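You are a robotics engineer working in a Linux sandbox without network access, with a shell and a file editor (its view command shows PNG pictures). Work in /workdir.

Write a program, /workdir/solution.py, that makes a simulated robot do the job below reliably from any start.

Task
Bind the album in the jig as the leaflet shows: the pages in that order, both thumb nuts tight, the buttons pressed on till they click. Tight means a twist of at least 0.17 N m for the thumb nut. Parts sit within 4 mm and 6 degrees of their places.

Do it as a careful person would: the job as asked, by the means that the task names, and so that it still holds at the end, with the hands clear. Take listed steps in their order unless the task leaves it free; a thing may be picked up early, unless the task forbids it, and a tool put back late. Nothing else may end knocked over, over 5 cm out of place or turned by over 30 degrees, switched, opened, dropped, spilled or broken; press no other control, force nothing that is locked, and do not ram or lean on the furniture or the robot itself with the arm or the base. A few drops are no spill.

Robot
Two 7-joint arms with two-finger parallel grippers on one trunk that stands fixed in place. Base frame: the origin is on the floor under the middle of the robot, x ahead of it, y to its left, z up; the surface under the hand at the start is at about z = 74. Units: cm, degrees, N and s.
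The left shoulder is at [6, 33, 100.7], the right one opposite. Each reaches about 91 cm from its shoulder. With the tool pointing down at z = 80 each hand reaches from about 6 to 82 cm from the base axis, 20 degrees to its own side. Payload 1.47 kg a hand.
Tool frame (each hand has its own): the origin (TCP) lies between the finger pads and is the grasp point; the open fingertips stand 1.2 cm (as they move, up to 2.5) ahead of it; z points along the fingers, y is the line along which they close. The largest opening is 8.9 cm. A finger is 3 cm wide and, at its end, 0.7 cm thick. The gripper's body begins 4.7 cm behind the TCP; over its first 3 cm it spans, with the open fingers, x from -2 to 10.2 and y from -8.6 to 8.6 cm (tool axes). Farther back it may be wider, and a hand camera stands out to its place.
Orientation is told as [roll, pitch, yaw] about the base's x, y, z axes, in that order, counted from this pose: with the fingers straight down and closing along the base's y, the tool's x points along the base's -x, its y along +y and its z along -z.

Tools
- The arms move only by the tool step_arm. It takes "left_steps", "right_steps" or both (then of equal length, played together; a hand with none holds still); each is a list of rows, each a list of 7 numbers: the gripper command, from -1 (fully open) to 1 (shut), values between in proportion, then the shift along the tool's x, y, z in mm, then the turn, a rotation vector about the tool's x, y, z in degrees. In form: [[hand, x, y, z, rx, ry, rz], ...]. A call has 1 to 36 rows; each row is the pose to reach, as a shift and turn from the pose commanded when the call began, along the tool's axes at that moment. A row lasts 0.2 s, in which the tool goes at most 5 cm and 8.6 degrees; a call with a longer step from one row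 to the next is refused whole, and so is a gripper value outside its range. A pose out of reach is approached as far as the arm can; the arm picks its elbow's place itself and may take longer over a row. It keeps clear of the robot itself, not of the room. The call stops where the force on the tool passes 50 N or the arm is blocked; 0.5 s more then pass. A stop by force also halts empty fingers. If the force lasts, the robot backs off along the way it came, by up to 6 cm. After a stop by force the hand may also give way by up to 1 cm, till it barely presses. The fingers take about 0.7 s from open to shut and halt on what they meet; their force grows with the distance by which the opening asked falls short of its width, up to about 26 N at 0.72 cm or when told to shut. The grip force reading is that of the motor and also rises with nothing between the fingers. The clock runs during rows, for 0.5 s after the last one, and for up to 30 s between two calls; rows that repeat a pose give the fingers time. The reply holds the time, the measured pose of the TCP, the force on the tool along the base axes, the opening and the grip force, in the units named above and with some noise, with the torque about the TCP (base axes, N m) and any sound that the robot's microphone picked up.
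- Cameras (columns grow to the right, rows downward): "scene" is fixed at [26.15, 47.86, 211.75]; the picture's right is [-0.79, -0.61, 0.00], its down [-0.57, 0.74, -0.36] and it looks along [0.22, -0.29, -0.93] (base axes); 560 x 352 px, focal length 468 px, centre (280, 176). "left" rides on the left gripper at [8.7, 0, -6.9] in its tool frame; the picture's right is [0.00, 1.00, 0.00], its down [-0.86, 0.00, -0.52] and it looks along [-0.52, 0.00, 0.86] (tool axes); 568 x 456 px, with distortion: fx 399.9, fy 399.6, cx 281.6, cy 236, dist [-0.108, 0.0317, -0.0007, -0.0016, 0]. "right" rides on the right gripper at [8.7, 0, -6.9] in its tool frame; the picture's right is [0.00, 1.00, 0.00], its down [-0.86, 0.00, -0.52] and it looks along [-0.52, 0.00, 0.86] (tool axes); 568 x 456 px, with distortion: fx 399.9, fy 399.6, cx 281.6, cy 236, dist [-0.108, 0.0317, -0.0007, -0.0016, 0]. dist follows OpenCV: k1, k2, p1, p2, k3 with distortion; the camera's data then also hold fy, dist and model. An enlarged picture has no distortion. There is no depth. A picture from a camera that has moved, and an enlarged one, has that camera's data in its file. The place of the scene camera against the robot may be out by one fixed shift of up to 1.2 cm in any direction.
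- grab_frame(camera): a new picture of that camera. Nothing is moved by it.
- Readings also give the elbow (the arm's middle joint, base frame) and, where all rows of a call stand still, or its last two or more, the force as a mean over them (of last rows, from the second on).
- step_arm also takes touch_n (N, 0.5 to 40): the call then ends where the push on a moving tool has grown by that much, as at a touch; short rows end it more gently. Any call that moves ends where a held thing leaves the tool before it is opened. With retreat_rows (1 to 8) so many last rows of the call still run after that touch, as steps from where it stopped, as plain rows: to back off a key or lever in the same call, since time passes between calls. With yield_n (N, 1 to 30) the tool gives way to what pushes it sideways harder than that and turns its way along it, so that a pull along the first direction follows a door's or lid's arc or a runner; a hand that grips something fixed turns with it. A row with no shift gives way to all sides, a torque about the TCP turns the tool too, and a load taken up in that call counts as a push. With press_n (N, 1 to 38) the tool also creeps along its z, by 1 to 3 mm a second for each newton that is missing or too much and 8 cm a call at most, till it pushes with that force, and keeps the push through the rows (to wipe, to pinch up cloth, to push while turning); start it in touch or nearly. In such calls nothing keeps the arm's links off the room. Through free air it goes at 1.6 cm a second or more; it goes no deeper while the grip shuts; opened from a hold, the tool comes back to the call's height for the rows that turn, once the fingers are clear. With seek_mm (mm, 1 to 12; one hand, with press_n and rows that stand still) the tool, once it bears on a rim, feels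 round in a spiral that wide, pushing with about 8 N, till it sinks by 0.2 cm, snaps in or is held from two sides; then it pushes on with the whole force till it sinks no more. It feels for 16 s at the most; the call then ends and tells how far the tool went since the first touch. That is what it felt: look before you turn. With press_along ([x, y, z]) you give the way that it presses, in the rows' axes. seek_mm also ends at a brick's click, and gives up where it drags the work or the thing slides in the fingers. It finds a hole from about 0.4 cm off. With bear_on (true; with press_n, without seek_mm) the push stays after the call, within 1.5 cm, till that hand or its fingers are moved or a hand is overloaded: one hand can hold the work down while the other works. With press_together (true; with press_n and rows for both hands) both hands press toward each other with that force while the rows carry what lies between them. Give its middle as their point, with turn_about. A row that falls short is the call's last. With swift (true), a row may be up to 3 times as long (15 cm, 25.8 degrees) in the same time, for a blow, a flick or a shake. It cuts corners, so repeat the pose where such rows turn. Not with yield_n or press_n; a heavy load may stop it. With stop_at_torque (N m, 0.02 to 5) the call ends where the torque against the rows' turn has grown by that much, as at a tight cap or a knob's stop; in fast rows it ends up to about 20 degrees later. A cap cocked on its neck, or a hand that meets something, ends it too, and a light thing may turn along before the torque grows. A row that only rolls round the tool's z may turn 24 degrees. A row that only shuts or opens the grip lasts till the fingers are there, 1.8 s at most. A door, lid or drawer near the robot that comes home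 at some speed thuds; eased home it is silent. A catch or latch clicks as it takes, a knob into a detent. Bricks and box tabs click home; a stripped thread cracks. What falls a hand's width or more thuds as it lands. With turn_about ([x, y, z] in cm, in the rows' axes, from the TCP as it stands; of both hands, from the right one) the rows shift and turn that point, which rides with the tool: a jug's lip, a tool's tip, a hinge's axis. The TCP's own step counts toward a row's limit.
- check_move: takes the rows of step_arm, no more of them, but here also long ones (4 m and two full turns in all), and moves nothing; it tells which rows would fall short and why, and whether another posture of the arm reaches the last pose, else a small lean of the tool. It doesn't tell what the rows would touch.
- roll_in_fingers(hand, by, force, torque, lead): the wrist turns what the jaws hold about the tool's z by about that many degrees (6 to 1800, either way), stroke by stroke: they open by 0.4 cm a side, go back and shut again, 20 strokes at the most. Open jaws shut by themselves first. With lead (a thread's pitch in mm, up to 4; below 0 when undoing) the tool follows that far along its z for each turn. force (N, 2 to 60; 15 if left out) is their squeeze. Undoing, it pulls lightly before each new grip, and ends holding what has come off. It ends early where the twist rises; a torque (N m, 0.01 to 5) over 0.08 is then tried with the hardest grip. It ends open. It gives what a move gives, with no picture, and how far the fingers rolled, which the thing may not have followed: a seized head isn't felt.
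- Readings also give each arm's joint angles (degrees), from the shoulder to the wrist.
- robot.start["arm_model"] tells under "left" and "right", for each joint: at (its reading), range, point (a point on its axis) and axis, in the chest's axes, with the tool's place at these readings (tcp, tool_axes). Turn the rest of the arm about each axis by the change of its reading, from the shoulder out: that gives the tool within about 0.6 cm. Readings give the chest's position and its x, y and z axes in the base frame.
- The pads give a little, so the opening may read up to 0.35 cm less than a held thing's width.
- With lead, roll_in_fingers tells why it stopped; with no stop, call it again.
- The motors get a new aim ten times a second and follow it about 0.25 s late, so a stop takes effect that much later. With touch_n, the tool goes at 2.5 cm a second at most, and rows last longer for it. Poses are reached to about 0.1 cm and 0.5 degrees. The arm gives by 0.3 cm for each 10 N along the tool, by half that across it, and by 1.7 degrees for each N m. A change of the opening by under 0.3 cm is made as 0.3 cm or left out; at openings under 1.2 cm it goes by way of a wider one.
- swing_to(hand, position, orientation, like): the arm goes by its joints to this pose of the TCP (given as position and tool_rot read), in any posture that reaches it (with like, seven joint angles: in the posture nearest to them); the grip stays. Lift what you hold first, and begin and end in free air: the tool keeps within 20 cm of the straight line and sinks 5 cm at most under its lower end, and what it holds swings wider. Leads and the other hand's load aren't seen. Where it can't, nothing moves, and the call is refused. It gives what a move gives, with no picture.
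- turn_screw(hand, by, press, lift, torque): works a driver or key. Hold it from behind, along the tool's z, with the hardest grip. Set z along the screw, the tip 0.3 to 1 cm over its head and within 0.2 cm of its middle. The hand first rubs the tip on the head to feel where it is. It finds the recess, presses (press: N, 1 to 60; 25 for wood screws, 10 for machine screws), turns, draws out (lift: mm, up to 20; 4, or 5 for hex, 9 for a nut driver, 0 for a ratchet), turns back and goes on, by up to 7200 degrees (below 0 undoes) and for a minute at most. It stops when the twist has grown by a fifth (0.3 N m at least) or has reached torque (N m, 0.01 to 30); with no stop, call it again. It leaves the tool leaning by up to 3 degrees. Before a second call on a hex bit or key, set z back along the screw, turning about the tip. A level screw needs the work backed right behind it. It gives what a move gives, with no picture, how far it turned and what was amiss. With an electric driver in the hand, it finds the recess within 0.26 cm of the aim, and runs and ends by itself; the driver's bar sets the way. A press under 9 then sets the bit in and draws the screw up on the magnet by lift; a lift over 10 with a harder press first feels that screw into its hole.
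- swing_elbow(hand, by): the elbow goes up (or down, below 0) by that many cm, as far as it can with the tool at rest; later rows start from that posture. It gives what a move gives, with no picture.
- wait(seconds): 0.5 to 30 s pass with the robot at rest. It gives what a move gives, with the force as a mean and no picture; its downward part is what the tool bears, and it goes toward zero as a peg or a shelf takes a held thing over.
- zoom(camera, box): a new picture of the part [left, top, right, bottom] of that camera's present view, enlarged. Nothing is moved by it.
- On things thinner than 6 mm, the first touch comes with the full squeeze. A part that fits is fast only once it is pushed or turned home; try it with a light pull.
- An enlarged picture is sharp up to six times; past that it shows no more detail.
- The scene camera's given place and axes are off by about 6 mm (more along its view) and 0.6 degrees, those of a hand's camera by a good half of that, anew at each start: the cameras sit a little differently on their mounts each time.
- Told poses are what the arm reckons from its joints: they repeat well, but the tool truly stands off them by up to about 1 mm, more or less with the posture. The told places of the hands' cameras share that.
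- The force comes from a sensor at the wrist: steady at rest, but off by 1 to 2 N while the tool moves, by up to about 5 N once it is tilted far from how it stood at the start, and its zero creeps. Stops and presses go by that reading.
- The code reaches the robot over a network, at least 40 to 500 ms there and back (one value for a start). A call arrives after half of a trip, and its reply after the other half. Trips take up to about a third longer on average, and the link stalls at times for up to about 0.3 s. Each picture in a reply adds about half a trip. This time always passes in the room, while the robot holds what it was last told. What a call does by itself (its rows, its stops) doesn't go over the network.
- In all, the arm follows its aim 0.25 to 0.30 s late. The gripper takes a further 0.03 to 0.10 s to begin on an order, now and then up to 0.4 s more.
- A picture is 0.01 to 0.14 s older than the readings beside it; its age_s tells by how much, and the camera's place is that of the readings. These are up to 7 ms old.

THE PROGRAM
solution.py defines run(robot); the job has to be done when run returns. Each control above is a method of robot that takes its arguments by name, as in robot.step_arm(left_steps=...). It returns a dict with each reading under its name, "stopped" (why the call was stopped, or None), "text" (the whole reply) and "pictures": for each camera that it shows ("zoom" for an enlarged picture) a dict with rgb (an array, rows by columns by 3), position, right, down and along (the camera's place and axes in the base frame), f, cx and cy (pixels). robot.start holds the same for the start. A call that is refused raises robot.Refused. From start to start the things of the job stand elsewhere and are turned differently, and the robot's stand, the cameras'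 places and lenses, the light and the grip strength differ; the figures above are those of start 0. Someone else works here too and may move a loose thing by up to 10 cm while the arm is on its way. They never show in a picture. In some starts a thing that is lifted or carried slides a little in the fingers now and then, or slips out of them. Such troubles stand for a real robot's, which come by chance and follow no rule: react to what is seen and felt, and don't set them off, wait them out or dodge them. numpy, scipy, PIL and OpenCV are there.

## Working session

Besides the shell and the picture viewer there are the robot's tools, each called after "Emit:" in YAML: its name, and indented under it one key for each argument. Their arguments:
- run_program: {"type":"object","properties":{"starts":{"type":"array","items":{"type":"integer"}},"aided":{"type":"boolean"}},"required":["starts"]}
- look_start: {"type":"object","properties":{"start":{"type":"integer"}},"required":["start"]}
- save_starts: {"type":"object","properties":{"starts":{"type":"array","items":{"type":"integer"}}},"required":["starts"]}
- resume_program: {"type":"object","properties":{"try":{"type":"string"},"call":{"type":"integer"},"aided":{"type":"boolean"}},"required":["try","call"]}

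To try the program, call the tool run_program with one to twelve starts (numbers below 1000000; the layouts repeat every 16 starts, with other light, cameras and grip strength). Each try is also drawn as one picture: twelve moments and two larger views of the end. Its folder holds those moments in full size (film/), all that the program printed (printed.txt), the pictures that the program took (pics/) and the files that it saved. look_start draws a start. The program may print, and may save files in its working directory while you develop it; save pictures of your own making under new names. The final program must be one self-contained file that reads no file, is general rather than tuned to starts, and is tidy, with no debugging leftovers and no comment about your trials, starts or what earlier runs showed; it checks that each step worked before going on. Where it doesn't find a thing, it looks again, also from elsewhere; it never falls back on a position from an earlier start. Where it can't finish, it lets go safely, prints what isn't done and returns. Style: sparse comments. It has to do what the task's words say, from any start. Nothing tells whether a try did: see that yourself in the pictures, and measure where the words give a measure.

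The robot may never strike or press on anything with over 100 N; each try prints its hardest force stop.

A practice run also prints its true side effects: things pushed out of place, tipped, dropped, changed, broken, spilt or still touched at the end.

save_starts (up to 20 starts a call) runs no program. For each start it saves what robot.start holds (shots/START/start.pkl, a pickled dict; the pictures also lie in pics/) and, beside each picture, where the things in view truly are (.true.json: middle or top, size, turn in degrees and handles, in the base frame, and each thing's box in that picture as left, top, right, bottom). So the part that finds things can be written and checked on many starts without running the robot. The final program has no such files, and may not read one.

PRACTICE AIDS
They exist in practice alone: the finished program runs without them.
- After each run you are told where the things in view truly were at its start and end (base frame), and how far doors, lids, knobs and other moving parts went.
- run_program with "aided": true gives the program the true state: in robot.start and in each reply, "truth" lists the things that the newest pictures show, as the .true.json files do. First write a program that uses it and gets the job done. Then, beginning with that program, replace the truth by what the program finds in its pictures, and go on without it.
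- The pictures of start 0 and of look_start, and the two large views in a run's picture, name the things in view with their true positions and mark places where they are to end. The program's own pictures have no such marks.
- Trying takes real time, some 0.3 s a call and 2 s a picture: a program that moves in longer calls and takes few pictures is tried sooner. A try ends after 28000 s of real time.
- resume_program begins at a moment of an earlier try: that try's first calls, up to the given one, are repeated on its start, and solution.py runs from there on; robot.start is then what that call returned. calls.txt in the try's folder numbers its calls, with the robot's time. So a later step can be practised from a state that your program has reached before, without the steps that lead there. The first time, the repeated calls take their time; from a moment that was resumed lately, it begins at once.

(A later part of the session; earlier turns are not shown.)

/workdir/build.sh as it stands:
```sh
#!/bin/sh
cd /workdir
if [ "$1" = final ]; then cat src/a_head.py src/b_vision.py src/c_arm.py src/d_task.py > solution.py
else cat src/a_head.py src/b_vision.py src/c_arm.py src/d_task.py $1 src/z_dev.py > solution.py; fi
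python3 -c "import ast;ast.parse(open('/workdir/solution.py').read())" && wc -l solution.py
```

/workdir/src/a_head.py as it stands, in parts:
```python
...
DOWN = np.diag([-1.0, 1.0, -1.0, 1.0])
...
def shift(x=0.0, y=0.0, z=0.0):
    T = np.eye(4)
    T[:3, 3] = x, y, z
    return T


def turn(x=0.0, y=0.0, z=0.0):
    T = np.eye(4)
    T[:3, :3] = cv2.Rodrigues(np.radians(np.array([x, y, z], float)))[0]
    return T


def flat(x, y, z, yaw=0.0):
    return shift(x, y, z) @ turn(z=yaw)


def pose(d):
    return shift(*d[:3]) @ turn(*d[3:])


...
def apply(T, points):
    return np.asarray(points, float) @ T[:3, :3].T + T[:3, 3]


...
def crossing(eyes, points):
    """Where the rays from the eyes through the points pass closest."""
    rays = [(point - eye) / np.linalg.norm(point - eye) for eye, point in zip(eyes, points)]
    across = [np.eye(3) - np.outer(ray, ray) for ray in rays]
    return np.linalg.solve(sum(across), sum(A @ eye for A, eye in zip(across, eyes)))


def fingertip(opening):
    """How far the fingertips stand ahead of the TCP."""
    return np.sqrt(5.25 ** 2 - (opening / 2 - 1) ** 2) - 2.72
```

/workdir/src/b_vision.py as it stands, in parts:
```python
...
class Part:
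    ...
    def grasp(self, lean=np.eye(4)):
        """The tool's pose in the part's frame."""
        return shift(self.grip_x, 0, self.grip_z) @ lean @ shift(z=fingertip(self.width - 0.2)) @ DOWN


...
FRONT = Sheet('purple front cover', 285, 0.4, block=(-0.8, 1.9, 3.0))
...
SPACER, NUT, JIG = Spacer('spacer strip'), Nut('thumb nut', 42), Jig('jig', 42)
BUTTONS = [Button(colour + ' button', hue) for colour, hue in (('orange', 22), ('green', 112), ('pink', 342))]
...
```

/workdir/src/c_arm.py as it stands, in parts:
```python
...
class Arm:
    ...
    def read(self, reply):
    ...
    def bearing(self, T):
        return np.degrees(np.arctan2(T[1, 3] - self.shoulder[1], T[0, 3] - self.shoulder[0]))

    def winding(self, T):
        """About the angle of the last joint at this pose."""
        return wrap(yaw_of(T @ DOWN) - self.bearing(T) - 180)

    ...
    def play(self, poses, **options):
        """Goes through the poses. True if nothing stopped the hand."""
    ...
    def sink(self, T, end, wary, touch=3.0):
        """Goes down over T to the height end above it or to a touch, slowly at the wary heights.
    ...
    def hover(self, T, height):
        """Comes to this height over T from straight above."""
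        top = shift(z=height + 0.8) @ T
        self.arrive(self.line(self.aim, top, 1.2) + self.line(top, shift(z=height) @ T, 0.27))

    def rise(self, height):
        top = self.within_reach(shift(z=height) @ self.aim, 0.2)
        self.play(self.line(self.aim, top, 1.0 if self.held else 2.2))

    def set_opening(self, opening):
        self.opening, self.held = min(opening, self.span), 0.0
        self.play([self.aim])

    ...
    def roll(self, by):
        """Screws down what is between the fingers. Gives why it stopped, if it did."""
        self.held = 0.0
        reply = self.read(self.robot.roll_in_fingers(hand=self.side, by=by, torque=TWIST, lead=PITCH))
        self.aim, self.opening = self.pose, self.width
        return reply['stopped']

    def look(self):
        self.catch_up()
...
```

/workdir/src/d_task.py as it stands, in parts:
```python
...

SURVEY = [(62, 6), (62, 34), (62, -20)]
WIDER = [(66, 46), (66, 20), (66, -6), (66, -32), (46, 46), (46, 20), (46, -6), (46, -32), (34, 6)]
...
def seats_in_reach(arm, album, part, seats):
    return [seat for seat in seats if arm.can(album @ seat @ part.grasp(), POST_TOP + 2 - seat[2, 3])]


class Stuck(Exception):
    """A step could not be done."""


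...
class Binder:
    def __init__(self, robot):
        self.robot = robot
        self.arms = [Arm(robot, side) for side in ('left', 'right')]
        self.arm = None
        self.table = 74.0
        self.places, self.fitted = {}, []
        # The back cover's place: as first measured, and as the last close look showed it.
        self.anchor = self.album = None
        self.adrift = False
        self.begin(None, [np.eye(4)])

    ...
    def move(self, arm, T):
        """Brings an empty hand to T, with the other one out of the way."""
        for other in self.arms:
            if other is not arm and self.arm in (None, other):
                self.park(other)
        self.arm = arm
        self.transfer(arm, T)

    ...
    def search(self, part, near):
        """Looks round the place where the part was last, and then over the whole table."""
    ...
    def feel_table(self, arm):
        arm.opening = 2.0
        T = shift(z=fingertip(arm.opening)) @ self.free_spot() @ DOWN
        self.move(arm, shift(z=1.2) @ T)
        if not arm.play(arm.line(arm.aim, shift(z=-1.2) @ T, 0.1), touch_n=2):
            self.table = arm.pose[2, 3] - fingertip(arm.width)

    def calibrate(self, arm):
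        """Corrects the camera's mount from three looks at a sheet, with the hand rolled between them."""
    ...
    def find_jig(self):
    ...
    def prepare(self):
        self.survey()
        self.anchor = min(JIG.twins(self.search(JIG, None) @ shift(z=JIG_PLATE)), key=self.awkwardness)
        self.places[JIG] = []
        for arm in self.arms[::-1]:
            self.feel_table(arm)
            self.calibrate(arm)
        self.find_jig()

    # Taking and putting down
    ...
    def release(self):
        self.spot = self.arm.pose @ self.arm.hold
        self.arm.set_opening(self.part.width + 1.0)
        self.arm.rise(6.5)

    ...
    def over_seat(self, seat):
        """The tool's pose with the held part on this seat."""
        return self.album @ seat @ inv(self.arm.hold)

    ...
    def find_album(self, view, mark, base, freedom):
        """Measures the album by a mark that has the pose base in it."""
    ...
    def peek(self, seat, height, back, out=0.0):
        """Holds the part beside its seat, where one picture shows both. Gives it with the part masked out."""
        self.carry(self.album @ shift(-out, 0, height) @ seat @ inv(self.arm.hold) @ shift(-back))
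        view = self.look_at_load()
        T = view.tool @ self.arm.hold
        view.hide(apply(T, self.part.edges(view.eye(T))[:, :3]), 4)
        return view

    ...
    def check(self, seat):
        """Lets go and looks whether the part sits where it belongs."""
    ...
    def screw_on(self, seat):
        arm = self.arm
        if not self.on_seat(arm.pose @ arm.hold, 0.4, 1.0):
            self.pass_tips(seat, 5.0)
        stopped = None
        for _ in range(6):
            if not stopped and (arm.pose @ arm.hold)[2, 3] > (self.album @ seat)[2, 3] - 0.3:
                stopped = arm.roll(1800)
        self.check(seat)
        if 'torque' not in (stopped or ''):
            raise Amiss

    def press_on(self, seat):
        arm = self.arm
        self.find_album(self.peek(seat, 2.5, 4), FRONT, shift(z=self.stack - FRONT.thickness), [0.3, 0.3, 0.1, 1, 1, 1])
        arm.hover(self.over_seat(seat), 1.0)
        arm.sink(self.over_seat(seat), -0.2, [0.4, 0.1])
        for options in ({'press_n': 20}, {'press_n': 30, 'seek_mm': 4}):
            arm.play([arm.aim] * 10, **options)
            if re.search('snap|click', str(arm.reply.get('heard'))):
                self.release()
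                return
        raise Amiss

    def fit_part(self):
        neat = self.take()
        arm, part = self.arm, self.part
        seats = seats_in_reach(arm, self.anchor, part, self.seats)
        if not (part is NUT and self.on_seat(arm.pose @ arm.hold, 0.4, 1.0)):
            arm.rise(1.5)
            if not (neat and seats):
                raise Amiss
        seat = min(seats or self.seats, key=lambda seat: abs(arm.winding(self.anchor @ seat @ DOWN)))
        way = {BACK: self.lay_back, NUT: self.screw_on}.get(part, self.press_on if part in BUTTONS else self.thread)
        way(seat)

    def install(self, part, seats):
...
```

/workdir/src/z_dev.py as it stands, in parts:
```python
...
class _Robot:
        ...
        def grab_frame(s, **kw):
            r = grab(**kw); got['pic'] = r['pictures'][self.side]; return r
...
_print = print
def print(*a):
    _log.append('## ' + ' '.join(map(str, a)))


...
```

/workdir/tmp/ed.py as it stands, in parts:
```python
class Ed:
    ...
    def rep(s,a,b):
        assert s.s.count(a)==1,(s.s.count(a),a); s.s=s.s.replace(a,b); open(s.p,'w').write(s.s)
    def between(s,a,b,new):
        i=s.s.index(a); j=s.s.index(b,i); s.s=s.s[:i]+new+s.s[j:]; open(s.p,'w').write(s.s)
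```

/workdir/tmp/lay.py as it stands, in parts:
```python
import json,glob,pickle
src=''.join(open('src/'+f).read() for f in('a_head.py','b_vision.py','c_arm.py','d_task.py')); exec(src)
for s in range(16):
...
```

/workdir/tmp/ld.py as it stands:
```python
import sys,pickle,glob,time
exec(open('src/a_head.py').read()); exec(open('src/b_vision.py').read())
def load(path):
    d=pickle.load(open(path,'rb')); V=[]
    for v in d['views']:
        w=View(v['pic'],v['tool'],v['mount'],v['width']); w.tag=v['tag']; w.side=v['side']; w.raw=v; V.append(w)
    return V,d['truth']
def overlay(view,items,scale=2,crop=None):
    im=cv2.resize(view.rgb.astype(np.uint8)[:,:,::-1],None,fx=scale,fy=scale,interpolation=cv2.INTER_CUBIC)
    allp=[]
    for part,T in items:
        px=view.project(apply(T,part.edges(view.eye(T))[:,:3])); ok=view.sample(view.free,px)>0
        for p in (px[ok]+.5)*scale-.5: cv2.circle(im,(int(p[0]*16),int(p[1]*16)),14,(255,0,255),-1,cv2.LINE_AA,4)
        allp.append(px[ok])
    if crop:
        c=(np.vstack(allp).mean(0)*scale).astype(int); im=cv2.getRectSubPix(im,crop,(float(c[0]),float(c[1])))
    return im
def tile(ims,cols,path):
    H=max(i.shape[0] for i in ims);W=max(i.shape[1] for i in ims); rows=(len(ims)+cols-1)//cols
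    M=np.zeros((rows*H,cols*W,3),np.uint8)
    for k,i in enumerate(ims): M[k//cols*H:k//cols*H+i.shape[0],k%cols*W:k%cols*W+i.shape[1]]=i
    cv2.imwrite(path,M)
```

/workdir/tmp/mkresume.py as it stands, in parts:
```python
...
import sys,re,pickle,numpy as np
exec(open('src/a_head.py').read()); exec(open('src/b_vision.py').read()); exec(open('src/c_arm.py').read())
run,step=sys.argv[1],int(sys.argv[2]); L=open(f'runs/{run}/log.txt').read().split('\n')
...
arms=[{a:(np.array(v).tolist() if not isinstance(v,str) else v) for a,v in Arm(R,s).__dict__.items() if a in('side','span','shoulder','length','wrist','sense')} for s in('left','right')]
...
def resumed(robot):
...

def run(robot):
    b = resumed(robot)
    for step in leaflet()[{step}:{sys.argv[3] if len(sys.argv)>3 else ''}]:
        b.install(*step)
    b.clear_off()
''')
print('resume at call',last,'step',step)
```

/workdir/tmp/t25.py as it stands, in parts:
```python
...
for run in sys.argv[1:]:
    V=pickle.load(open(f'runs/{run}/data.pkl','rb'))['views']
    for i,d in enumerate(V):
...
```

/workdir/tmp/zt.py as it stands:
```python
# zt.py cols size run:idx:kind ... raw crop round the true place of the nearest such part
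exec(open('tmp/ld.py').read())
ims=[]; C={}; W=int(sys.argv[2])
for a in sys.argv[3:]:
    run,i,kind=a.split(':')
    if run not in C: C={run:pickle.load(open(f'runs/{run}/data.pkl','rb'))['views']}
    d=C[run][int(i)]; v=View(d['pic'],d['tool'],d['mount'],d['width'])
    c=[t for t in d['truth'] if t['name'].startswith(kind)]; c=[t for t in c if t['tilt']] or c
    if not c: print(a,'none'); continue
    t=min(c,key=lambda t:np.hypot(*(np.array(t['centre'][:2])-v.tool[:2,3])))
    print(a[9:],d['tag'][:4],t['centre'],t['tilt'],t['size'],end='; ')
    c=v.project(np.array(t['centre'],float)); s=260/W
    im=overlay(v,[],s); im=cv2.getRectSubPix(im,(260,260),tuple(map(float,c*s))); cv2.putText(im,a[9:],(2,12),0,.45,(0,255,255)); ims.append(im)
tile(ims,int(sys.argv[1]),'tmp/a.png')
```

View /workdir/tmp/a.png

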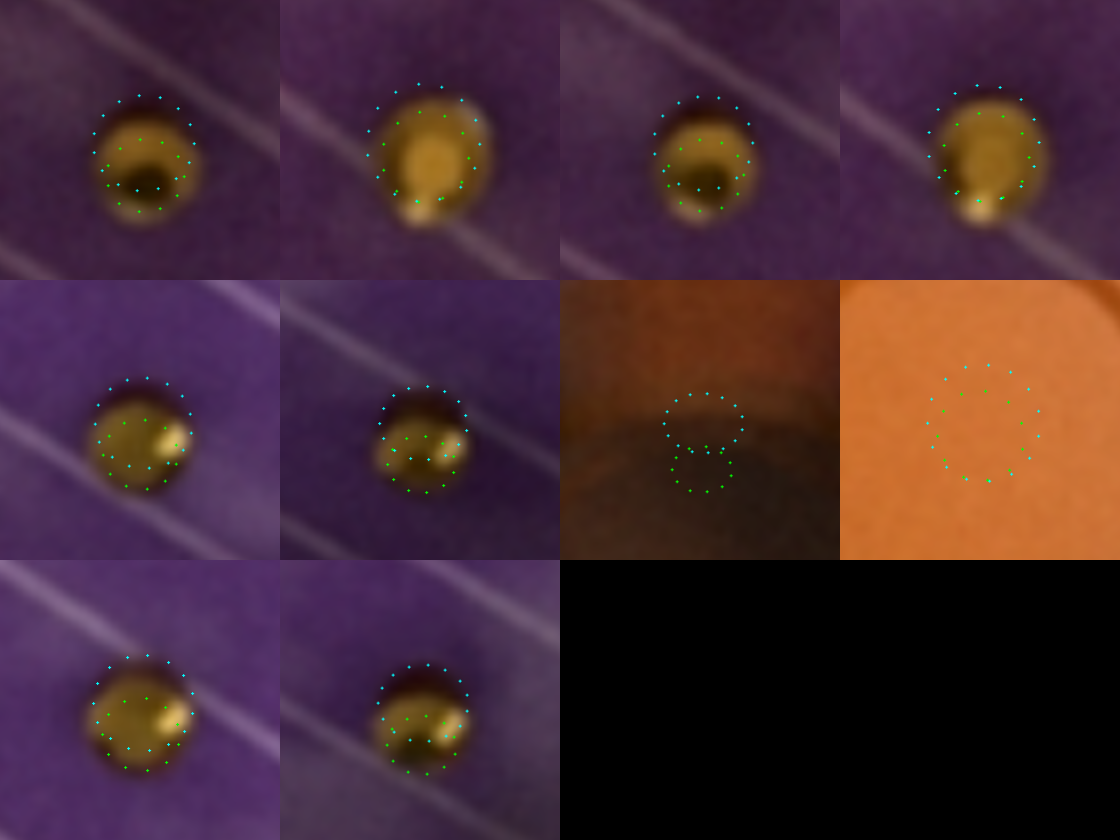

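```bash
cd /workdir; python3 tmp/mkresume.py 022_start53 13; python3 - <<'E'
s=open('/workdir/tmp/resume.py').read()
s=s[:s.index('def run(robot)')]
s+='''
def run(robot):
    b = resumed(robot); a = b.arm = b.arms[1]
    a.held = a.width; a.opening = 1.05
    base = flat(56.06, -0.88, 82.97, 179.8) @ DOWN
    out = []
    for dy in (0.1, 0.0, -0.1, -0.2, -0.3):
        row = []
        for dx in (0.1, 0.0, -0.1, -0.2, -0.3):
            T = shift(dx, dy) @ base
            a.hover(T, 0.6)
            h = a.sink(T, -0.1, [0.4, 0.1], 1.5)
            row.append('(%.2f %.2f) %.2f' % (*a.pose[:2, 3], h))
            a.rise(0.8)
        _print(' | '.join(row))
    p = robot.grab_frame(camera='right'); _print([(t['name'][:6], t['centre'], t['yaw']) for t in p['truth'] if t['name'][:4] in ('purp', 'oran', 'thum')])
'''
open('/workdir/tmp/t26.py','w').write(s)
E
./build.sh tmp/t26.py
```

```text
resume at call 485 step 13
1345 solution.py
```

Emit:
resume_program:
  try: "022_start53"
  call: 500
  aided: true

```text
start 53: the program ran to its end; ended at 1478 s after 76 calls; force stops 0; side effects: album button orange is still touched; picture: runs/026_start53/film.png
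truly, at the start (base frame, cm): binding jig middle [59.0, 3.5, 74.7], turned -90.0 degrees; brown back cover middle [61.0, 37.2, 77.8], turned -90.0 degrees; spacer strip middle [49.4, 22.8, 75.5], turned 0.0 degrees; yellow album page middle [48.2, -28.1, 75.1], turned -93.0 degrees; spacer strip middle [55.2, 22.8, 75.5], turned 0.0 degrees; teal album page middle [50.4, 37.2, 75.1], turned -90.0 degrees; spacer strip middle [61.0, 22.8, 75.5], turned 0.0 degrees; red album page middle [71.6, 37.2, 75.1], turned -90.0 degrees; spacer strip middle [66.8, 22.8, 75.5], turned 0.0 degrees; blue album page middle [69.4, -29.3, 75.1], turned -93.0 degrees; spacer strip middle [72.6, 22.8, 75.5], turned 0.0 degrees; purple front cover middle [58.8, -28.7, 75.1], turned -93.0 degrees; thumb nut middle [65.1, -10.4, 74.9], turned 148.0 degrees; thumb nut middle [55.9, -9.8, 74.9], turned -81.0 degrees; pink snap button middle [65.6, -14.8, 75.6], turned 87.0 degrees; green snap button middle [60.6, -14.5, 75.6], turned 87.0 degrees
truly, at the end (base frame, cm): binding jig middle [59.0, 3.5, 74.7], turned -90.0 degrees; brown back cover middle [58.9, 3.4, 78.0], turned -90.0 degrees; spacer strip middle [59.0, 9.3, 79.3], turned -91.0 degrees; yellow album page middle [58.9, 3.4, 76.3], turned -90.0 degrees; spacer strip middle [59.0, 9.3, 78.4], turned 90.0 degrees; teal album page middle [58.9, 3.4, 77.3], turned -90.0 degrees; spacer strip middle [59.0, 9.3, 77.4], turned 90.0 degrees; red album page middle [58.9, 3.4, 78.2], turned -90.0 degrees; spacer strip middle [59.0, 9.3, 76.5], turned 90.0 degrees; blue album page middle [59.0, 3.4, 79.2], turned -90.0 degrees; spacer strip middle [58.9, 9.3, 75.5], turned 90.0 degrees; purple front cover middle [59.0, 3.4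, 80.2], turned -90.0 degrees; thumb nut middle [55.9, 9.3, 80.7], turned -122.0 degrees; thumb nut middle [61.9, 9.3, 80.7], turned 127.0 degrees; pink snap button middle [65.6, -14.8, 75.6], turned 87.0 degrees; green snap button middle [60.6, -14.6, 75.6], turned 86.0 degrees
(56.20 -0.81) 0.21 | (56.11 -0.72) 0.21 | (56.01 -0.71) 0.19 | (55.91 -0.73) 0.20 | (55.77 -0.71) 0.21
(56.16 -0.84) 0.20 | (56.14 -0.85) 0.22 | (56.03 -0.87) 0.22 | (55.88 -0.89) 0.10 | (55.83 -0.96) 0.00
(56.22 -0.97) 0.22 | (56.08 -0.96) 0.19 | (55.98 -1.02) 0.15 | (55.92 -0.95) 0.09 | (55.82 -0.98) 0.12
(56.14 -1.05) 0.22 | (56.11 -1.08) 0.20 | (55.97 -1.06) 0.13 | (55.91 -1.09) 0.12 | (55.82 -1.06) -0.08
(56.23 -1.18) 0.22 | (56.00 -1.20) 0.21 | (55.96 -1.20) 0.21 | (55.84 -1.14) -0.06 | (55.79 -1.11) -0.06
[('purple', [59.0, 3.4, 80.2], -90.0), ('thumb ', [55.9, 9.3, 80.7], -122.0), ('thumb ', [61.9, 9.3, 80.7], 127.0)]
calls 76 real 272 s | sim 1477.4
```

```bash
cd /workdir; cat > tmp/t27.py <<'E'
exec(open('tmp/ld.py').read())
import re
P={p.name:p for p in BUTTONS+[NUT]}
for f in sorted(glob.glob('runs/01[89]*/data.pkl')+glob.glob('runs/022*/data.pkl')):
    V=pickle.load(open(f,'rb'))['views']; log=open(f.replace('data.pkl','log.txt')).read()
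    tb=[float(x) for x in re.findall(r'feel_table ([\d.]+)',log)]
    if len(tb)<2: continue
    out=[]
    for i in range(1,len(V)-1):
        a,b,c=V[i-1],V[i],V[i+1]
        for n in P:
            if n in a['fits'] and n in b['fits'] and a['tag'].startswith('appr') and b['tag'].startswith('appr') and a['width']>8>b['width']:
                p=P[n]; Ts=[d['fits'][n]['T'] for d in (a,b)]
                if max(map(tilt_of,Ts))>3: continue
                eyes=[(d['tool']@d['mount'])[:3,3] for d in (a,b)]
                X=crossing(eyes,[apply(T,[0,0,p.height]) for T in Ts]); z=X[2]-p.height
                lv=min(p.levels,key=lambda l:abs(tb[1]+l-z))
                s='%s%s%+.2f'%(b['side'][0],n[0].upper(),z-tb[1]-lv)
                if 'purple front cover' in c['fits'] and p is not NUT: s+='(%+.2f)'%(c['fits']['purple front cover']['T'][2,3]-tb[1]-0.8-4.9)
                out.append(s)
    if out: print(f[5:16],'r-l %+.2f'%(tb[0]-tb[1]),' '.join(out[:11]))
E
python3 tmp/t27.py
```

```text
018_start19 r-l +0.01 rT+0.05 rT+0.08 rO+0.06 lO+0.08(-0.07) lG-0.00(+0.02) rP-0.11 lP+0.01(-0.11)
018_start20 r-l +0.02 lT-0.01 lT-0.09 rO-0.02(-0.01) rG+0.04(-0.04) rP-0.08(-0.00)
018_start22 r-l +0.06 lT-0.10 rT+0.06 rO+0.01 lO-0.00(-0.10) lG-0.12(-0.14) rP+0.03 lP-0.05(-0.16)
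018_start27 r-l -0.01 rT+0.06 lT-0.02 rO+0.04(-0.03) rG-0.01(-0.07) rP+0.16 lP-0.08(-0.13)
018_start31 r-l +0.04 rT-0.01 rT+0.06 rO+0.00 rO+0.06 rO-0.03(-0.06) rG+0.06 rG+0.15 rG+0.09 lG+0.01(-0.09) rP+0.02(+0.00)
019_start33 r-l +0.00 rT+0.04 rT+0.04 rO-0.01 rO-0.02(-0.06)
019_start39 r-l +0.11 rT+0.18 rT+0.17 rO+0.16 lO-0.12(-0.03)
019_start40 r-l +0.03 rT+0.07 rT+0.05 rO+0.03(-0.02)
019_start41 r-l -0.01 rT+0.03 rT-0.01 rO-0.09 lO-0.07(-0.07)
019_start46 r-l -0.09 rT-0.10 rO+0.27 rO-0.08(-0.22)
022_start48 r-l -0.01 rT+0.00 rT-0.06 rT-0.42 rT-0.46 rT-0.32 rT-0.45
022_start49 r-l -0.01 rT+0.04
022_start51 r-l -0.02 rT-0.13 rT-0.09 rT-0.10 rT-0.43 rT-0.47 rT-0.61 rT-0.49 rT-0.53 rT-0.60
022_start52 r-l +0.02 rT-0.11 lT+12.22 lT+0.11
022_start53 r-l +0.18 rT+0.28 rT-0.16 rT+0.14 lT-0.10 rO+0.28(+0.22) rO+0.24(+0.22) rO+0.12(+0.22) rO+0.26(+0.18) rO+0.16(+0.25) rO+0.21(+0.24) rO+0.22(+0.20)
022_start54 r-l -0.02 lT+0.06 lT-0.19 rO-0.04 lO-0.04(-0.08) lG+0.02(-0.05) rP-0.08 lP-0.11(-0.03)
022_start58 r-l -0.04 rT+0.00 lT-0.02 lT-0.48 lT-0.51 lT-0.45 lT-0.51
022_start60 r-l -0.01 lT+4.69 lT+0.03 lT+0.05 rO-0.08 rO+0.01 lO-0.10(-0.05) lG-0.04
022_start61 r-l -0.10 lT+0.12
```

```bash
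cd /workdir; cat > tmp/t28.py <<'E'
import pickle,glob,sys
for run in sys.argv[1:]:
    V=pickle.load(open(f'runs/{run}/data.pkl','rb'))['views']; seq={}
    for i,d in enumerate(V):
        for t in d['truth'] or []:
            if t['name'].startswith('thumb') and abs(t['centre'][2]-80.7)<0.12:
                k=next((k for k in seq if abs(k[0]-t['centre'][0])+abs(k[1]-t['centre'][1])<2),tuple(t['centre'][:2]))
                s=seq.setdefault(k,[])
                if not s or s[-1][1]!=t['yaw']: s.append((d['call'],t['yaw']))
    print(run,list(seq.values()))
E
python3 tmp/t28.py 018_start19 018_start20 018_start22 018_start27 018_start31 022_start53 022_start54 022_start60; grep -h -A1 RETIGHTEN runs/022_start5[34]/log.txt runs/022_start60/log.txt | grep RETI | cut -c1-330; grep -h "roll_in" -A2 runs/022_start54/log.txt | cut -c1-330 | tail -24
```

```text
018_start19 [[(296, -29.0), (314, -30.0)], [(314, 154.0), (364, 155.0)]]
018_start20 [[(290, 95.0), (354, 94.0)], [(336, -160.0)]]
018_start22 [[(297, 142.0), (332, 141.0)], [(332, -137.0)]]
018_start27 [[(267, 27.0)], [(301, -110.0), (320, -109.0), (371, -110.0)]]
018_start31 [[(388, -164.0), (403, -165.0), (411, -164.0)], [(411, 29.0)]]
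022_start53 [[(439, -123.0), (475, -122.0), (491, -123.0), (509, -106.0), (526, -98.0), (543, -92.0), (561, -76.0), (579, -66.0), (597, -59.0), (614, -48.0)], [(475, 128.0), (491, 126.0), (509, 127.0), (614, 129.0)]]
022_start54 [[(329, 141.0), (389, 135.0), (443, 134.0)], [(373, -151.0), (389, -152.0), (443, -153.0)]]
022_start60 [[(403, -6.0), (432, -7.0), (448, -13.0), (492, -12.0)], [(432, -163.0), (448, -164.0), (501, -163.0)]]
## RETIGHTEN h=-0.01 time_s: 1321.2 | fingers rolled: 17.0 | strokes: 2 | stopped: the twist at the wrist rose to the torque asked for
## RETIGHTEN h=0.00 time_s: 1340.0 | fingers rolled: 1.0 | strokes: 2 | stopped: the twist at the wrist rose to the torque asked for
## RETIGHTEN h=-0.02 time_s: 1027.6 | fingers rolled: 10.0 | strokes: 2 | stopped: the twist at the wrist rose to the torque asked for
## RETIGHTEN h=-0.02 time_s: 1046.1 | fingers rolled: 1.0 | strokes: 2 | stopped: the twist at the wrist rose to the torque asked for
## RETIGHTEN h=-0.03 time_s: 1230.8 | fingers rolled: 53.0 | strokes: 2 | stopped: the twist at the wrist rose to the torque asked for
## RETIGHTEN h=-0.06 time_s: 1252.3 | fingers rolled: 28.0 | strokes: 2 | stopped: the twist at the wrist rose to the torque asked for
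--
326 t=775 roll_in_fingers l {'hand': 'left', 'by': 1800, 'torque': 0.25, 'lead': 1.0} n=0 [58.19, 7.52, 83.06] [-0.5, 0.3, 154.7] w=3.76 F=[0.1, 0.4, 0.0] M=[-0.06, 0.03, 0.0] J=[19, 30, 8, 100, -6, 50, 5] stop=the twist at the wrist rose to the torque asked for
     {'fingers rolled': 206.0, 'strokes': 4}
     TEXT time_s: 774.6 | fingers rolled: 206.0 | strokes: 4 | stopped: the twist at the wrist rose to the torque asked for
--
368 t=914 roll_in_fingers l {'hand': 'left', 'by': 1800, 'torque': 0.25, 'lead': 1.0} n=0 [59.33, 13.25, 83.34] [0.3, -0.5, -24.0] w=3.76 F=[-0.5, 0.9, -0.4] M=[-0.12, -0.07, 0.0] J=[-11, 32, 36, 103, -24, 52, -168] stop=None
     {'fingers rolled': 1090.0, 'strokes': 7}
     TEXT time_s: 913.9 | fingers rolled: 1090.0 | strokes: 7
--
369 t=975 roll_in_fingers l {'hand': 'left', 'by': 1800, 'torque': 0.25, 'lead': 1.0} n=0 [59.52, 13.29, 83.06] [-0.6, -0.4, -24.1] w=3.76 F=[-0.4, 0.7, -0.5] M=[-0.1, -0.06, 0.0] J=[-14, 34, 40, 102, -26, 53, -167] stop=None
     {'fingers rolled': 900.0, 'strokes': 6}
     TEXT time_s: 974.9 | fingers rolled: 900.0 | strokes: 6
--
370 t=1008 roll_in_fingers l {'hand': 'left', 'by': 1800, 'torque': 0.25, 'lead': 1.0} n=0 [59.51, 13.38, 82.95] [0.3, 1.0, 161.7] w=3.76 F=[-0.7, 0.8, -0.8] M=[-0.14, -0.12, 0.0] J=[14, 28, 6, 104, -4, 48, 4] stop=the twist at the wrist rose to the torque asked for
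     {'fingers rolled': 206.0, 'strokes': 4}
     TEXT time_s: 1008.3 | fingers rolled: 206.0 | strokes: 4 | stopped: the twist at the wrist rose to the torque asked for
--
376 t=1028 roll_in_fingers l {'hand': 'left', 'by': 90, 'torque': 0.25, 'lead': 1.0} n=0 [58.18, 7.53, 83.1] [-0.2, 0.0, 148.0] w=3.76 F=[-0.3, 0.9, -0.6] M=[-0.14, -0.05, 0.0] J=[17, 30, 10, 100, -7, 51, -1] stop=the twist at the wrist rose to the torque asked for
     {'fingers rolled': 10.0, 'strokes': 2}
     TEXT time_s: 1027.6 | fingers rolled: 10.0 | strokes: 2 | stopped: the twist at the wrist rose to the torque asked for
--
381 t=1046 roll_in_fingers l {'hand': 'left', 'by': 90, 'torque': 0.25, 'lead': 1.0} n=0 [59.52, 13.33, 83.09] [-0.2, 0.2, 157.6] w=3.69 F=[-0.4, 0.7, -0.7] M=[-0.1, -0.07, 0.0] J=[13, 28, 8, 103, -5, 49, 1] stop=the twist at the wrist rose to the torque asked for
     {'fingers rolled': 1.0, 'strokes': 2}
     TEXT time_s: 1046.1 | fingers rolled: 1.0 | strokes: 2 | stopped: the twist at the wrist rose to the torque asked for
```

```bash
cd /workdir; cat tmp/dr.py; for r in runs/01[5-9]* runs/021*; do [ -f $r/log.txt ] && echo $r inst=$(grep -c '> install' $r/log.txt) $(grep -E "> install|Slipped" $r/log.txt | awk '/install/{p=$4} /Slipped/{printf "%s ", p}'); done; python3 tmp/dr.py 022_start48 022_start49 022_start51 022_start52 022_start53 022_start54 022_start58 022_start60 022_start61 | grep -iE "thumb|orange|green|pink" | cut -c1-220
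```

```text
# dr.py run...: how each dropped small part came to rest
import sys,re,pickle,numpy as np
for run in sys.argv[1:]:
    d=pickle.load(open(f'runs/{run}/data.pkl','rb')); L=open(f'runs/{run}/log.txt').read().split('\n'); n=0; kind=''
    for k,l in enumerate(L):
        m=re.match(r'(\d+) ',l)
        if m: n=int(m.group(1)); last=l
        if l.startswith('## > install'): kind=l[14:].strip(')').split(',')[1]
        if l.startswith('## !! Slipped'):
            p=eval(re.search(r'n=\d+ (\[.*?\])',last).group(1))
            i=next(i for i,v in enumerate(d['views']) if v['call']>n); c=[t for t in d['views'][i]['truth'] if t['name'].startswith(kind)]
            if kind=='spacer': c=[t for t in c if t['tilt'] or abs(t['centre'][2]-75.5)>.15 and t['centre'][2]<76.2] or c
            t=min(c,key=lambda t:np.hypot(t['centre'][0]-p[0],t['centre'][1]-p[1])) if c else None
            own='DROP' in L[k-1]+L[k-2]+L[k-3]+L[k-4]
            print(run[4:],n,'v%d'%i,kind,'' if own else 'NATURAL','z%.0f'%(p[2]-74),t and (np.round(np.array(t['centre'])-[p[0],p[1],74],1).tolist(),'tilt',t['tilt']))
runs/015_start12 inst=0
runs/015_start2 inst=0
runs/016_start12 inst=0
runs/017_start19 inst=0
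runs/017_start20 inst=3 (2,yellow) (2,yellow)
runs/017_start22 inst=3
runs/017_start24 inst=0
runs/018_start19 inst=16 (13,orange)
runs/018_start20 inst=16
runs/018_start22 inst=16
runs/018_start27 inst=16
runs/018_start31 inst=16
runs/019_start32 inst=3 (2,yellow)
runs/019_start33 inst=14
runs/019_start34 inst=12 (2,yellow)
runs/019_start37 inst=12 (2,yellow) (4,teal)
runs/019_start39 inst=14
runs/019_start40 inst=14
runs/019_start41 inst=14
runs/019_start42 inst=3 (2,yellow)
runs/019_start45 inst=0
runs/019_start46 inst=14 (4,teal)
runs/021_start0 inst=0
runs/021_start10 inst=0
runs/021_start13 inst=0
runs/021_start2 inst=0
runs/021_start45 inst=0
runs/021_start5 inst=0
start48 334 v77 thumb  z11 ([-7.1, 0.4, 0.6], 'tilt', 180)
start49 278 v63 thumb  z11 ([5.9, -8.5, 1.2], 'tilt', 180)
start51 340 v79 thumb  z11 ([1.2, -5.9, 0.9], 'tilt', 35)
start51 392 v88 thumb  z12 ([-4.0, -1.1, 0.6], 'tilt', 180)
start52 297 v69 thumb  z11 ([-0.1, -0.1, 7.3], 'tilt', 0)
start52 347 v80 thumb  z11 ([-6.0, -0.1, 6.7], 'tilt', 0)
start53 452 v103 thumb  z7 ([3.4, -4.6, 0.6], 'tilt', 0)
start54 451 v92 pink  z5 ([5.6, -4.2, 0.4], 'tilt', 0)
start58 288 v66 thumb  z12 ([-3.5, -4.1, 0.9], 'tilt', 26)
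start58 324 v73 thumb  z7 ([8.1, -5.1, 0.6], 'tilt', 180)
start60 453 v101 orange NATURAL z6 None
start60 499 v110 green  z11 ([0.5, 0.2, 6.5], 'tilt', 0)
start61 324 v79 thumb  z7 ([10.5, -1.3, 1.2], 'tilt', 90)
```

```bash
cd /workdir; cp -r src src_old4; cat tmp/ed.py; python3 - <<'E'
exec(open('/workdir/tmp/ed.py').read())
d=Ed('d_task.py')
d.rep("SURVEY = [(62, 6), (62, 34), (62, -20)]","SURVEY = [(62, -20), (62, 6), (62, 34)]")
d.rep("""        for arm in self.arms[::-1]:
            self.feel_table(arm)
            self.calibrate(arm)
        self.find_jig()
""","""        self.feel_table(self.arms[0])
        self.calibrate(self.arms[0])
        self.find_jig()
        self.calibrate(self.arms[1])
""")
d.between("    def press_on(self, seat):","    def fit_part(self):",'''    def snug(self, seats):
        """Tightens a fitted nut once more."""
        for _ in range(3):
            arm = min(self.arms, key=lambda arm: (not seats_in_reach(arm, self.anchor, NUT, seats), arm is not self.arm))
            tool = self.album @ handiest(arm, self.anchor, NUT, seats) @ NUT.grasp()
            arm.opening = NUT.width + 1.2
            self.move(arm, shift(z=4) @ tool)
            tight = arm.sink(tool, 0.0, [0.0]) < 0.4 and arm.roll(360)
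            arm.set_opening(NUT.width + 1.2)
            arm.rise(6.5)
            if tight:
                return
        raise Stuck('a thumb nut could not be tightened')

    def feel_for_stud(self, T):
        """Sets the button down at T and round it till the stud enters its socket. Failing that, where it went deepest."""
        arm, heights = self.arm, {}
        for at in ((0, 0), (-0.2, 0), (0.2, 0), (0, -0.2), (0, 0.2), None):
            there = T @ shift(*(at or min(heights, key=heights.get)))
            arm.hover(there, 0.8)
            heights[at] = arm.sink(there, -0.2, [0.4, 0.1])
            if heights[at] < 0.2:
                return True
        return False

    def press_on(self, seat):
        arm, part = self.arm, self.part
        self.find_album(self.peek(seat, 2.5, 4), FRONT, shift(z=self.stack - FRONT.thickness), [0.3, 0.3, 0.1, 1, 1, 1])
        entered = self.feel_for_stud(self.over_seat(seat))
        if arm.press(20):
            return self.release()
        self.jolted = True
        if not entered:
            raise Amiss
        self.check(seat)
        arm.opening = 0.0
        top = self.spot @ shift(z=part.height + fingertip(0)) @ DOWN
        arm.hover(top, 0.6)
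        clicked = arm.sink(top, -0.4, [0.0]) < 0.4 and arm.press(26)
        arm.rise(6.5)
        if not clicked:
            raise Amiss

''')
d.rep("""        seat = min(seats or self.seats, key=lambda seat: abs(arm.winding(self.anchor @ seat @ DOWN)))
""","")
d.rep("        way(seat)\n","        way(handiest(arm, self.anchor, part, self.seats))\n")
d.rep("""        seats = seats_in_reach(arm, self.anchor, part, self.seats)
        if not (part is NUT""","""        if not (part is NUT""")
d.rep("if not (neat and seats):","if not (neat and seats_in_reach(arm, self.anchor, part, self.seats)):")
d.rep("""class Stuck(Exception):""",'''def handiest(arm, album, part, seats):
    return min(seats_in_reach(arm, album, part, seats) or seats, key=lambda seat: abs(arm.winding(album @ seat @ DOWN)))


class Stuck(Exception):''')
d.rep("        self.adrift = False\n        self.begin","        self.adrift = self.jolted = False\n        self.begin")
d.rep("""        stopped = None
        for _ in range(6):
            if not stopped and (arm.pose @ arm.hold)[2, 3] > (self.album @ seat)[2, 3] - 0.3:
                stopped = arm.roll(1800)
        self.check(seat)
        if 'torque' not in (stopped or ''):
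            raise Amiss
""","""        tight = False
        for _ in range(6):
            if not tight and (arm.pose @ arm.hold)[2, 3] > (self.album @ seat)[2, 3] - 0.3:
                tight = arm.roll(1800)
        self.check(seat)
        if not tight:
            raise Amiss
""")
c=Ed('c_arm.py')
c.rep('''Gives why it stopped, if it did."""''','''True once it is tight."""''')
c.rep("        return reply['stopped']\n\n    def look",'''        return 'torque' in (reply['stopped'] or '')

    def press(self, force):
        """Pushes down, and a little inwards because the arm gives outwards. True if something clicked."""
        way = -apply(turn(z=self.bearing(self.aim)), [0.3, 0, 1]) @ self.aim[:3, :3]
        self.play([self.aim] * 10, press_n=force, press_along=way.tolist())
        return bool(re.search('snap|click', str(self.reply.get('heard'))))

    def look''')
E
grep -h "roll_in" runs/*/log.txt | sed 's/.*stop=//' | sort | uniq -c
```

```text
class Ed:
    def __init__(s,p): s.p='/workdir/src/'+p; s.s=open(s.p).read()
    def rep(s,a,b):
        assert s.s.count(a)==1,(s.s.count(a),a); s.s=s.s.replace(a,b); open(s.p,'w').write(s.s)
    def between(s,a,b,new):
        i=s.s.index(a); j=s.s.index(b,i); s.s=s.s[:i]+new+s.s[j:]; open(s.p,'w').write(s.s)
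     62 None
      2 the grip shut on nothing
     37 the twist at the wrist rose to the torque asked for
```

```bash
cd /workdir; python3 tmp/zt.py 4 70 022_start48:77:thumb 022_start48:78:thumb 022_start48:79:thumb 022_start49:63:thumb 022_start49:65:thumb 022_start58:73:thumb 022_start58:74:thumb 022_start58:75:thumb 022_start51:88:thumb 022_start61:79:thumb 022_start61:80:thumb 022_start61:81:thumb
```

```text
48:77:thumb over [49.2, 10.2, 74.6] 180 [2.5, 2.5, 1.3]; 48:78:thumb appr [49.2, 10.2, 74.6] 180 [2.5, 2.5, 1.3]; 48:79:thumb appr [49.2, 10.2, 74.6] 180 [2.5, 2.5, 1.3]; 49:63:thumb over [56.2, -14.7, 75.2] 180 [2.5, 2.5, 1.3]; 49:65:thumb appr [56.2, -14.7, 75.2] 180 [2.5, 2.5, 1.3]; 58:73:thumb over [42.8, -3.9, 74.6] 180 [2.5, 2.5, 1.3]; 58:74:thumb appr [42.8, -3.9, 74.6] 180 [2.5, 2.5, 1.3]; 58:75:thumb appr [42.8, -3.9, 74.6] 180 [2.5, 2.5, 1.3]; 51:88:thumb over [53.1, -0.5, 74.6] 180 [2.5, 2.5, 1.3]; 61:79:thumb over [52.1, 10.7, 75.2] 90 [2.5, 2.5, 1.3]; 61:80:thumb over [52.1, 10.7, 75.2] 90 [2.5, 2.5, 1.3]; 61:81:thumb over [52.1, 10.7, 75.2] 90 [2.5, 2.5, 1.3]; 
```

View /workdir/tmp/a.png

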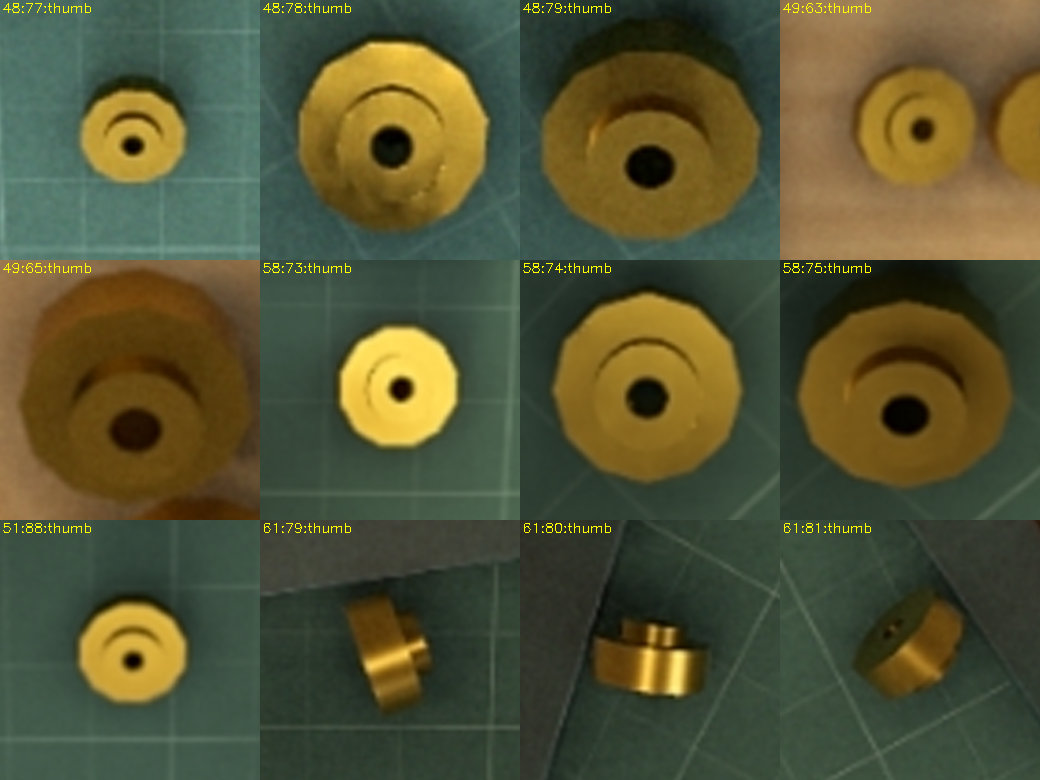

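```bash
cd /workdir; python3 - <<'E'
import pickle,numpy as np
s=pickle.load(open('shots/0/start.pkl','rb'))
for side in ('left','right'):
    m=s['arm_model'][side]; print(side,m['range']); print(np.round(m['point'],1).tolist(),m['tcp'])
E
ls tmp/*.py | tr '\n' ' '
```

```text
left [[-175.0, 175.0], [-116.0, 118.0], [-175.0, 175.0], [-3.0, 181.0], [-175.0, 175.0], [-95.0, 178.0], [-175.0, 175.0]]
[[6.0, 33.0, 0.0], [6.0, 33.0, 0.0], [6.7, 46.1, 26.2], [11.5, 44.1, 27.1], [42.1, 27.0, 24.4], [42.1, 27.0, 24.4], [48.3, 22.7, 14.7]] [48.38, 22.72, -0.3]
right [[-175.0, 175.0], [-116.0, 118.0], [-175.0, 175.0], [-3.0, 181.0], [-175.0, 175.0], [-95.0, 178.0], [-175.0, 175.0]]
[[6.0, -33.0, 0.0], [6.0, -33.0, 0.0], [10.1, -43.9, 26.9], [14.9, -41.8, 27.0], [46.0, -26.3, 22.5], [46.0, -26.3, 22.5], [52.5, -22.2, 12.8]] [52.52, -22.25, -2.17]
tmp/an.py tmp/bp.py tmp/crop.py tmp/dr.py tmp/e1.py tmp/e2.py tmp/ed.py tmp/edge.py tmp/elb.py tmp/exp.py tmp/exp1.py tmp/lay.py tmp/ld.py tmp/lg.py tmp/m.py tmp/mknut.py tmp/mkresume.py tmp/mo.py tmp/mont.py tmp/ov.py tmp/pl.py tmp/res_nut12.py tmp/resume.py tmp/stress.py tmp/t1.py tmp/t10.py tmp/t11.py tmp/t12.py tmp/t13.py tmp/t14.py tmp/t2.py tmp/t20.py tmp/t21.py tmp/t22.py tmp/t23.py tmp/t24.py tmp/t25.py tmp/t26.py tmp/t27.py tmp/t28.py tmp/t3.py tmp/t4.py tmp/t5.py tmp/t6.py tmp/t7.py tmp/t8.py tmp/t9.py tmp/wall.py tmp/x.py tmp/zc.py tmp/zo.py tmp/zt.py 
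```

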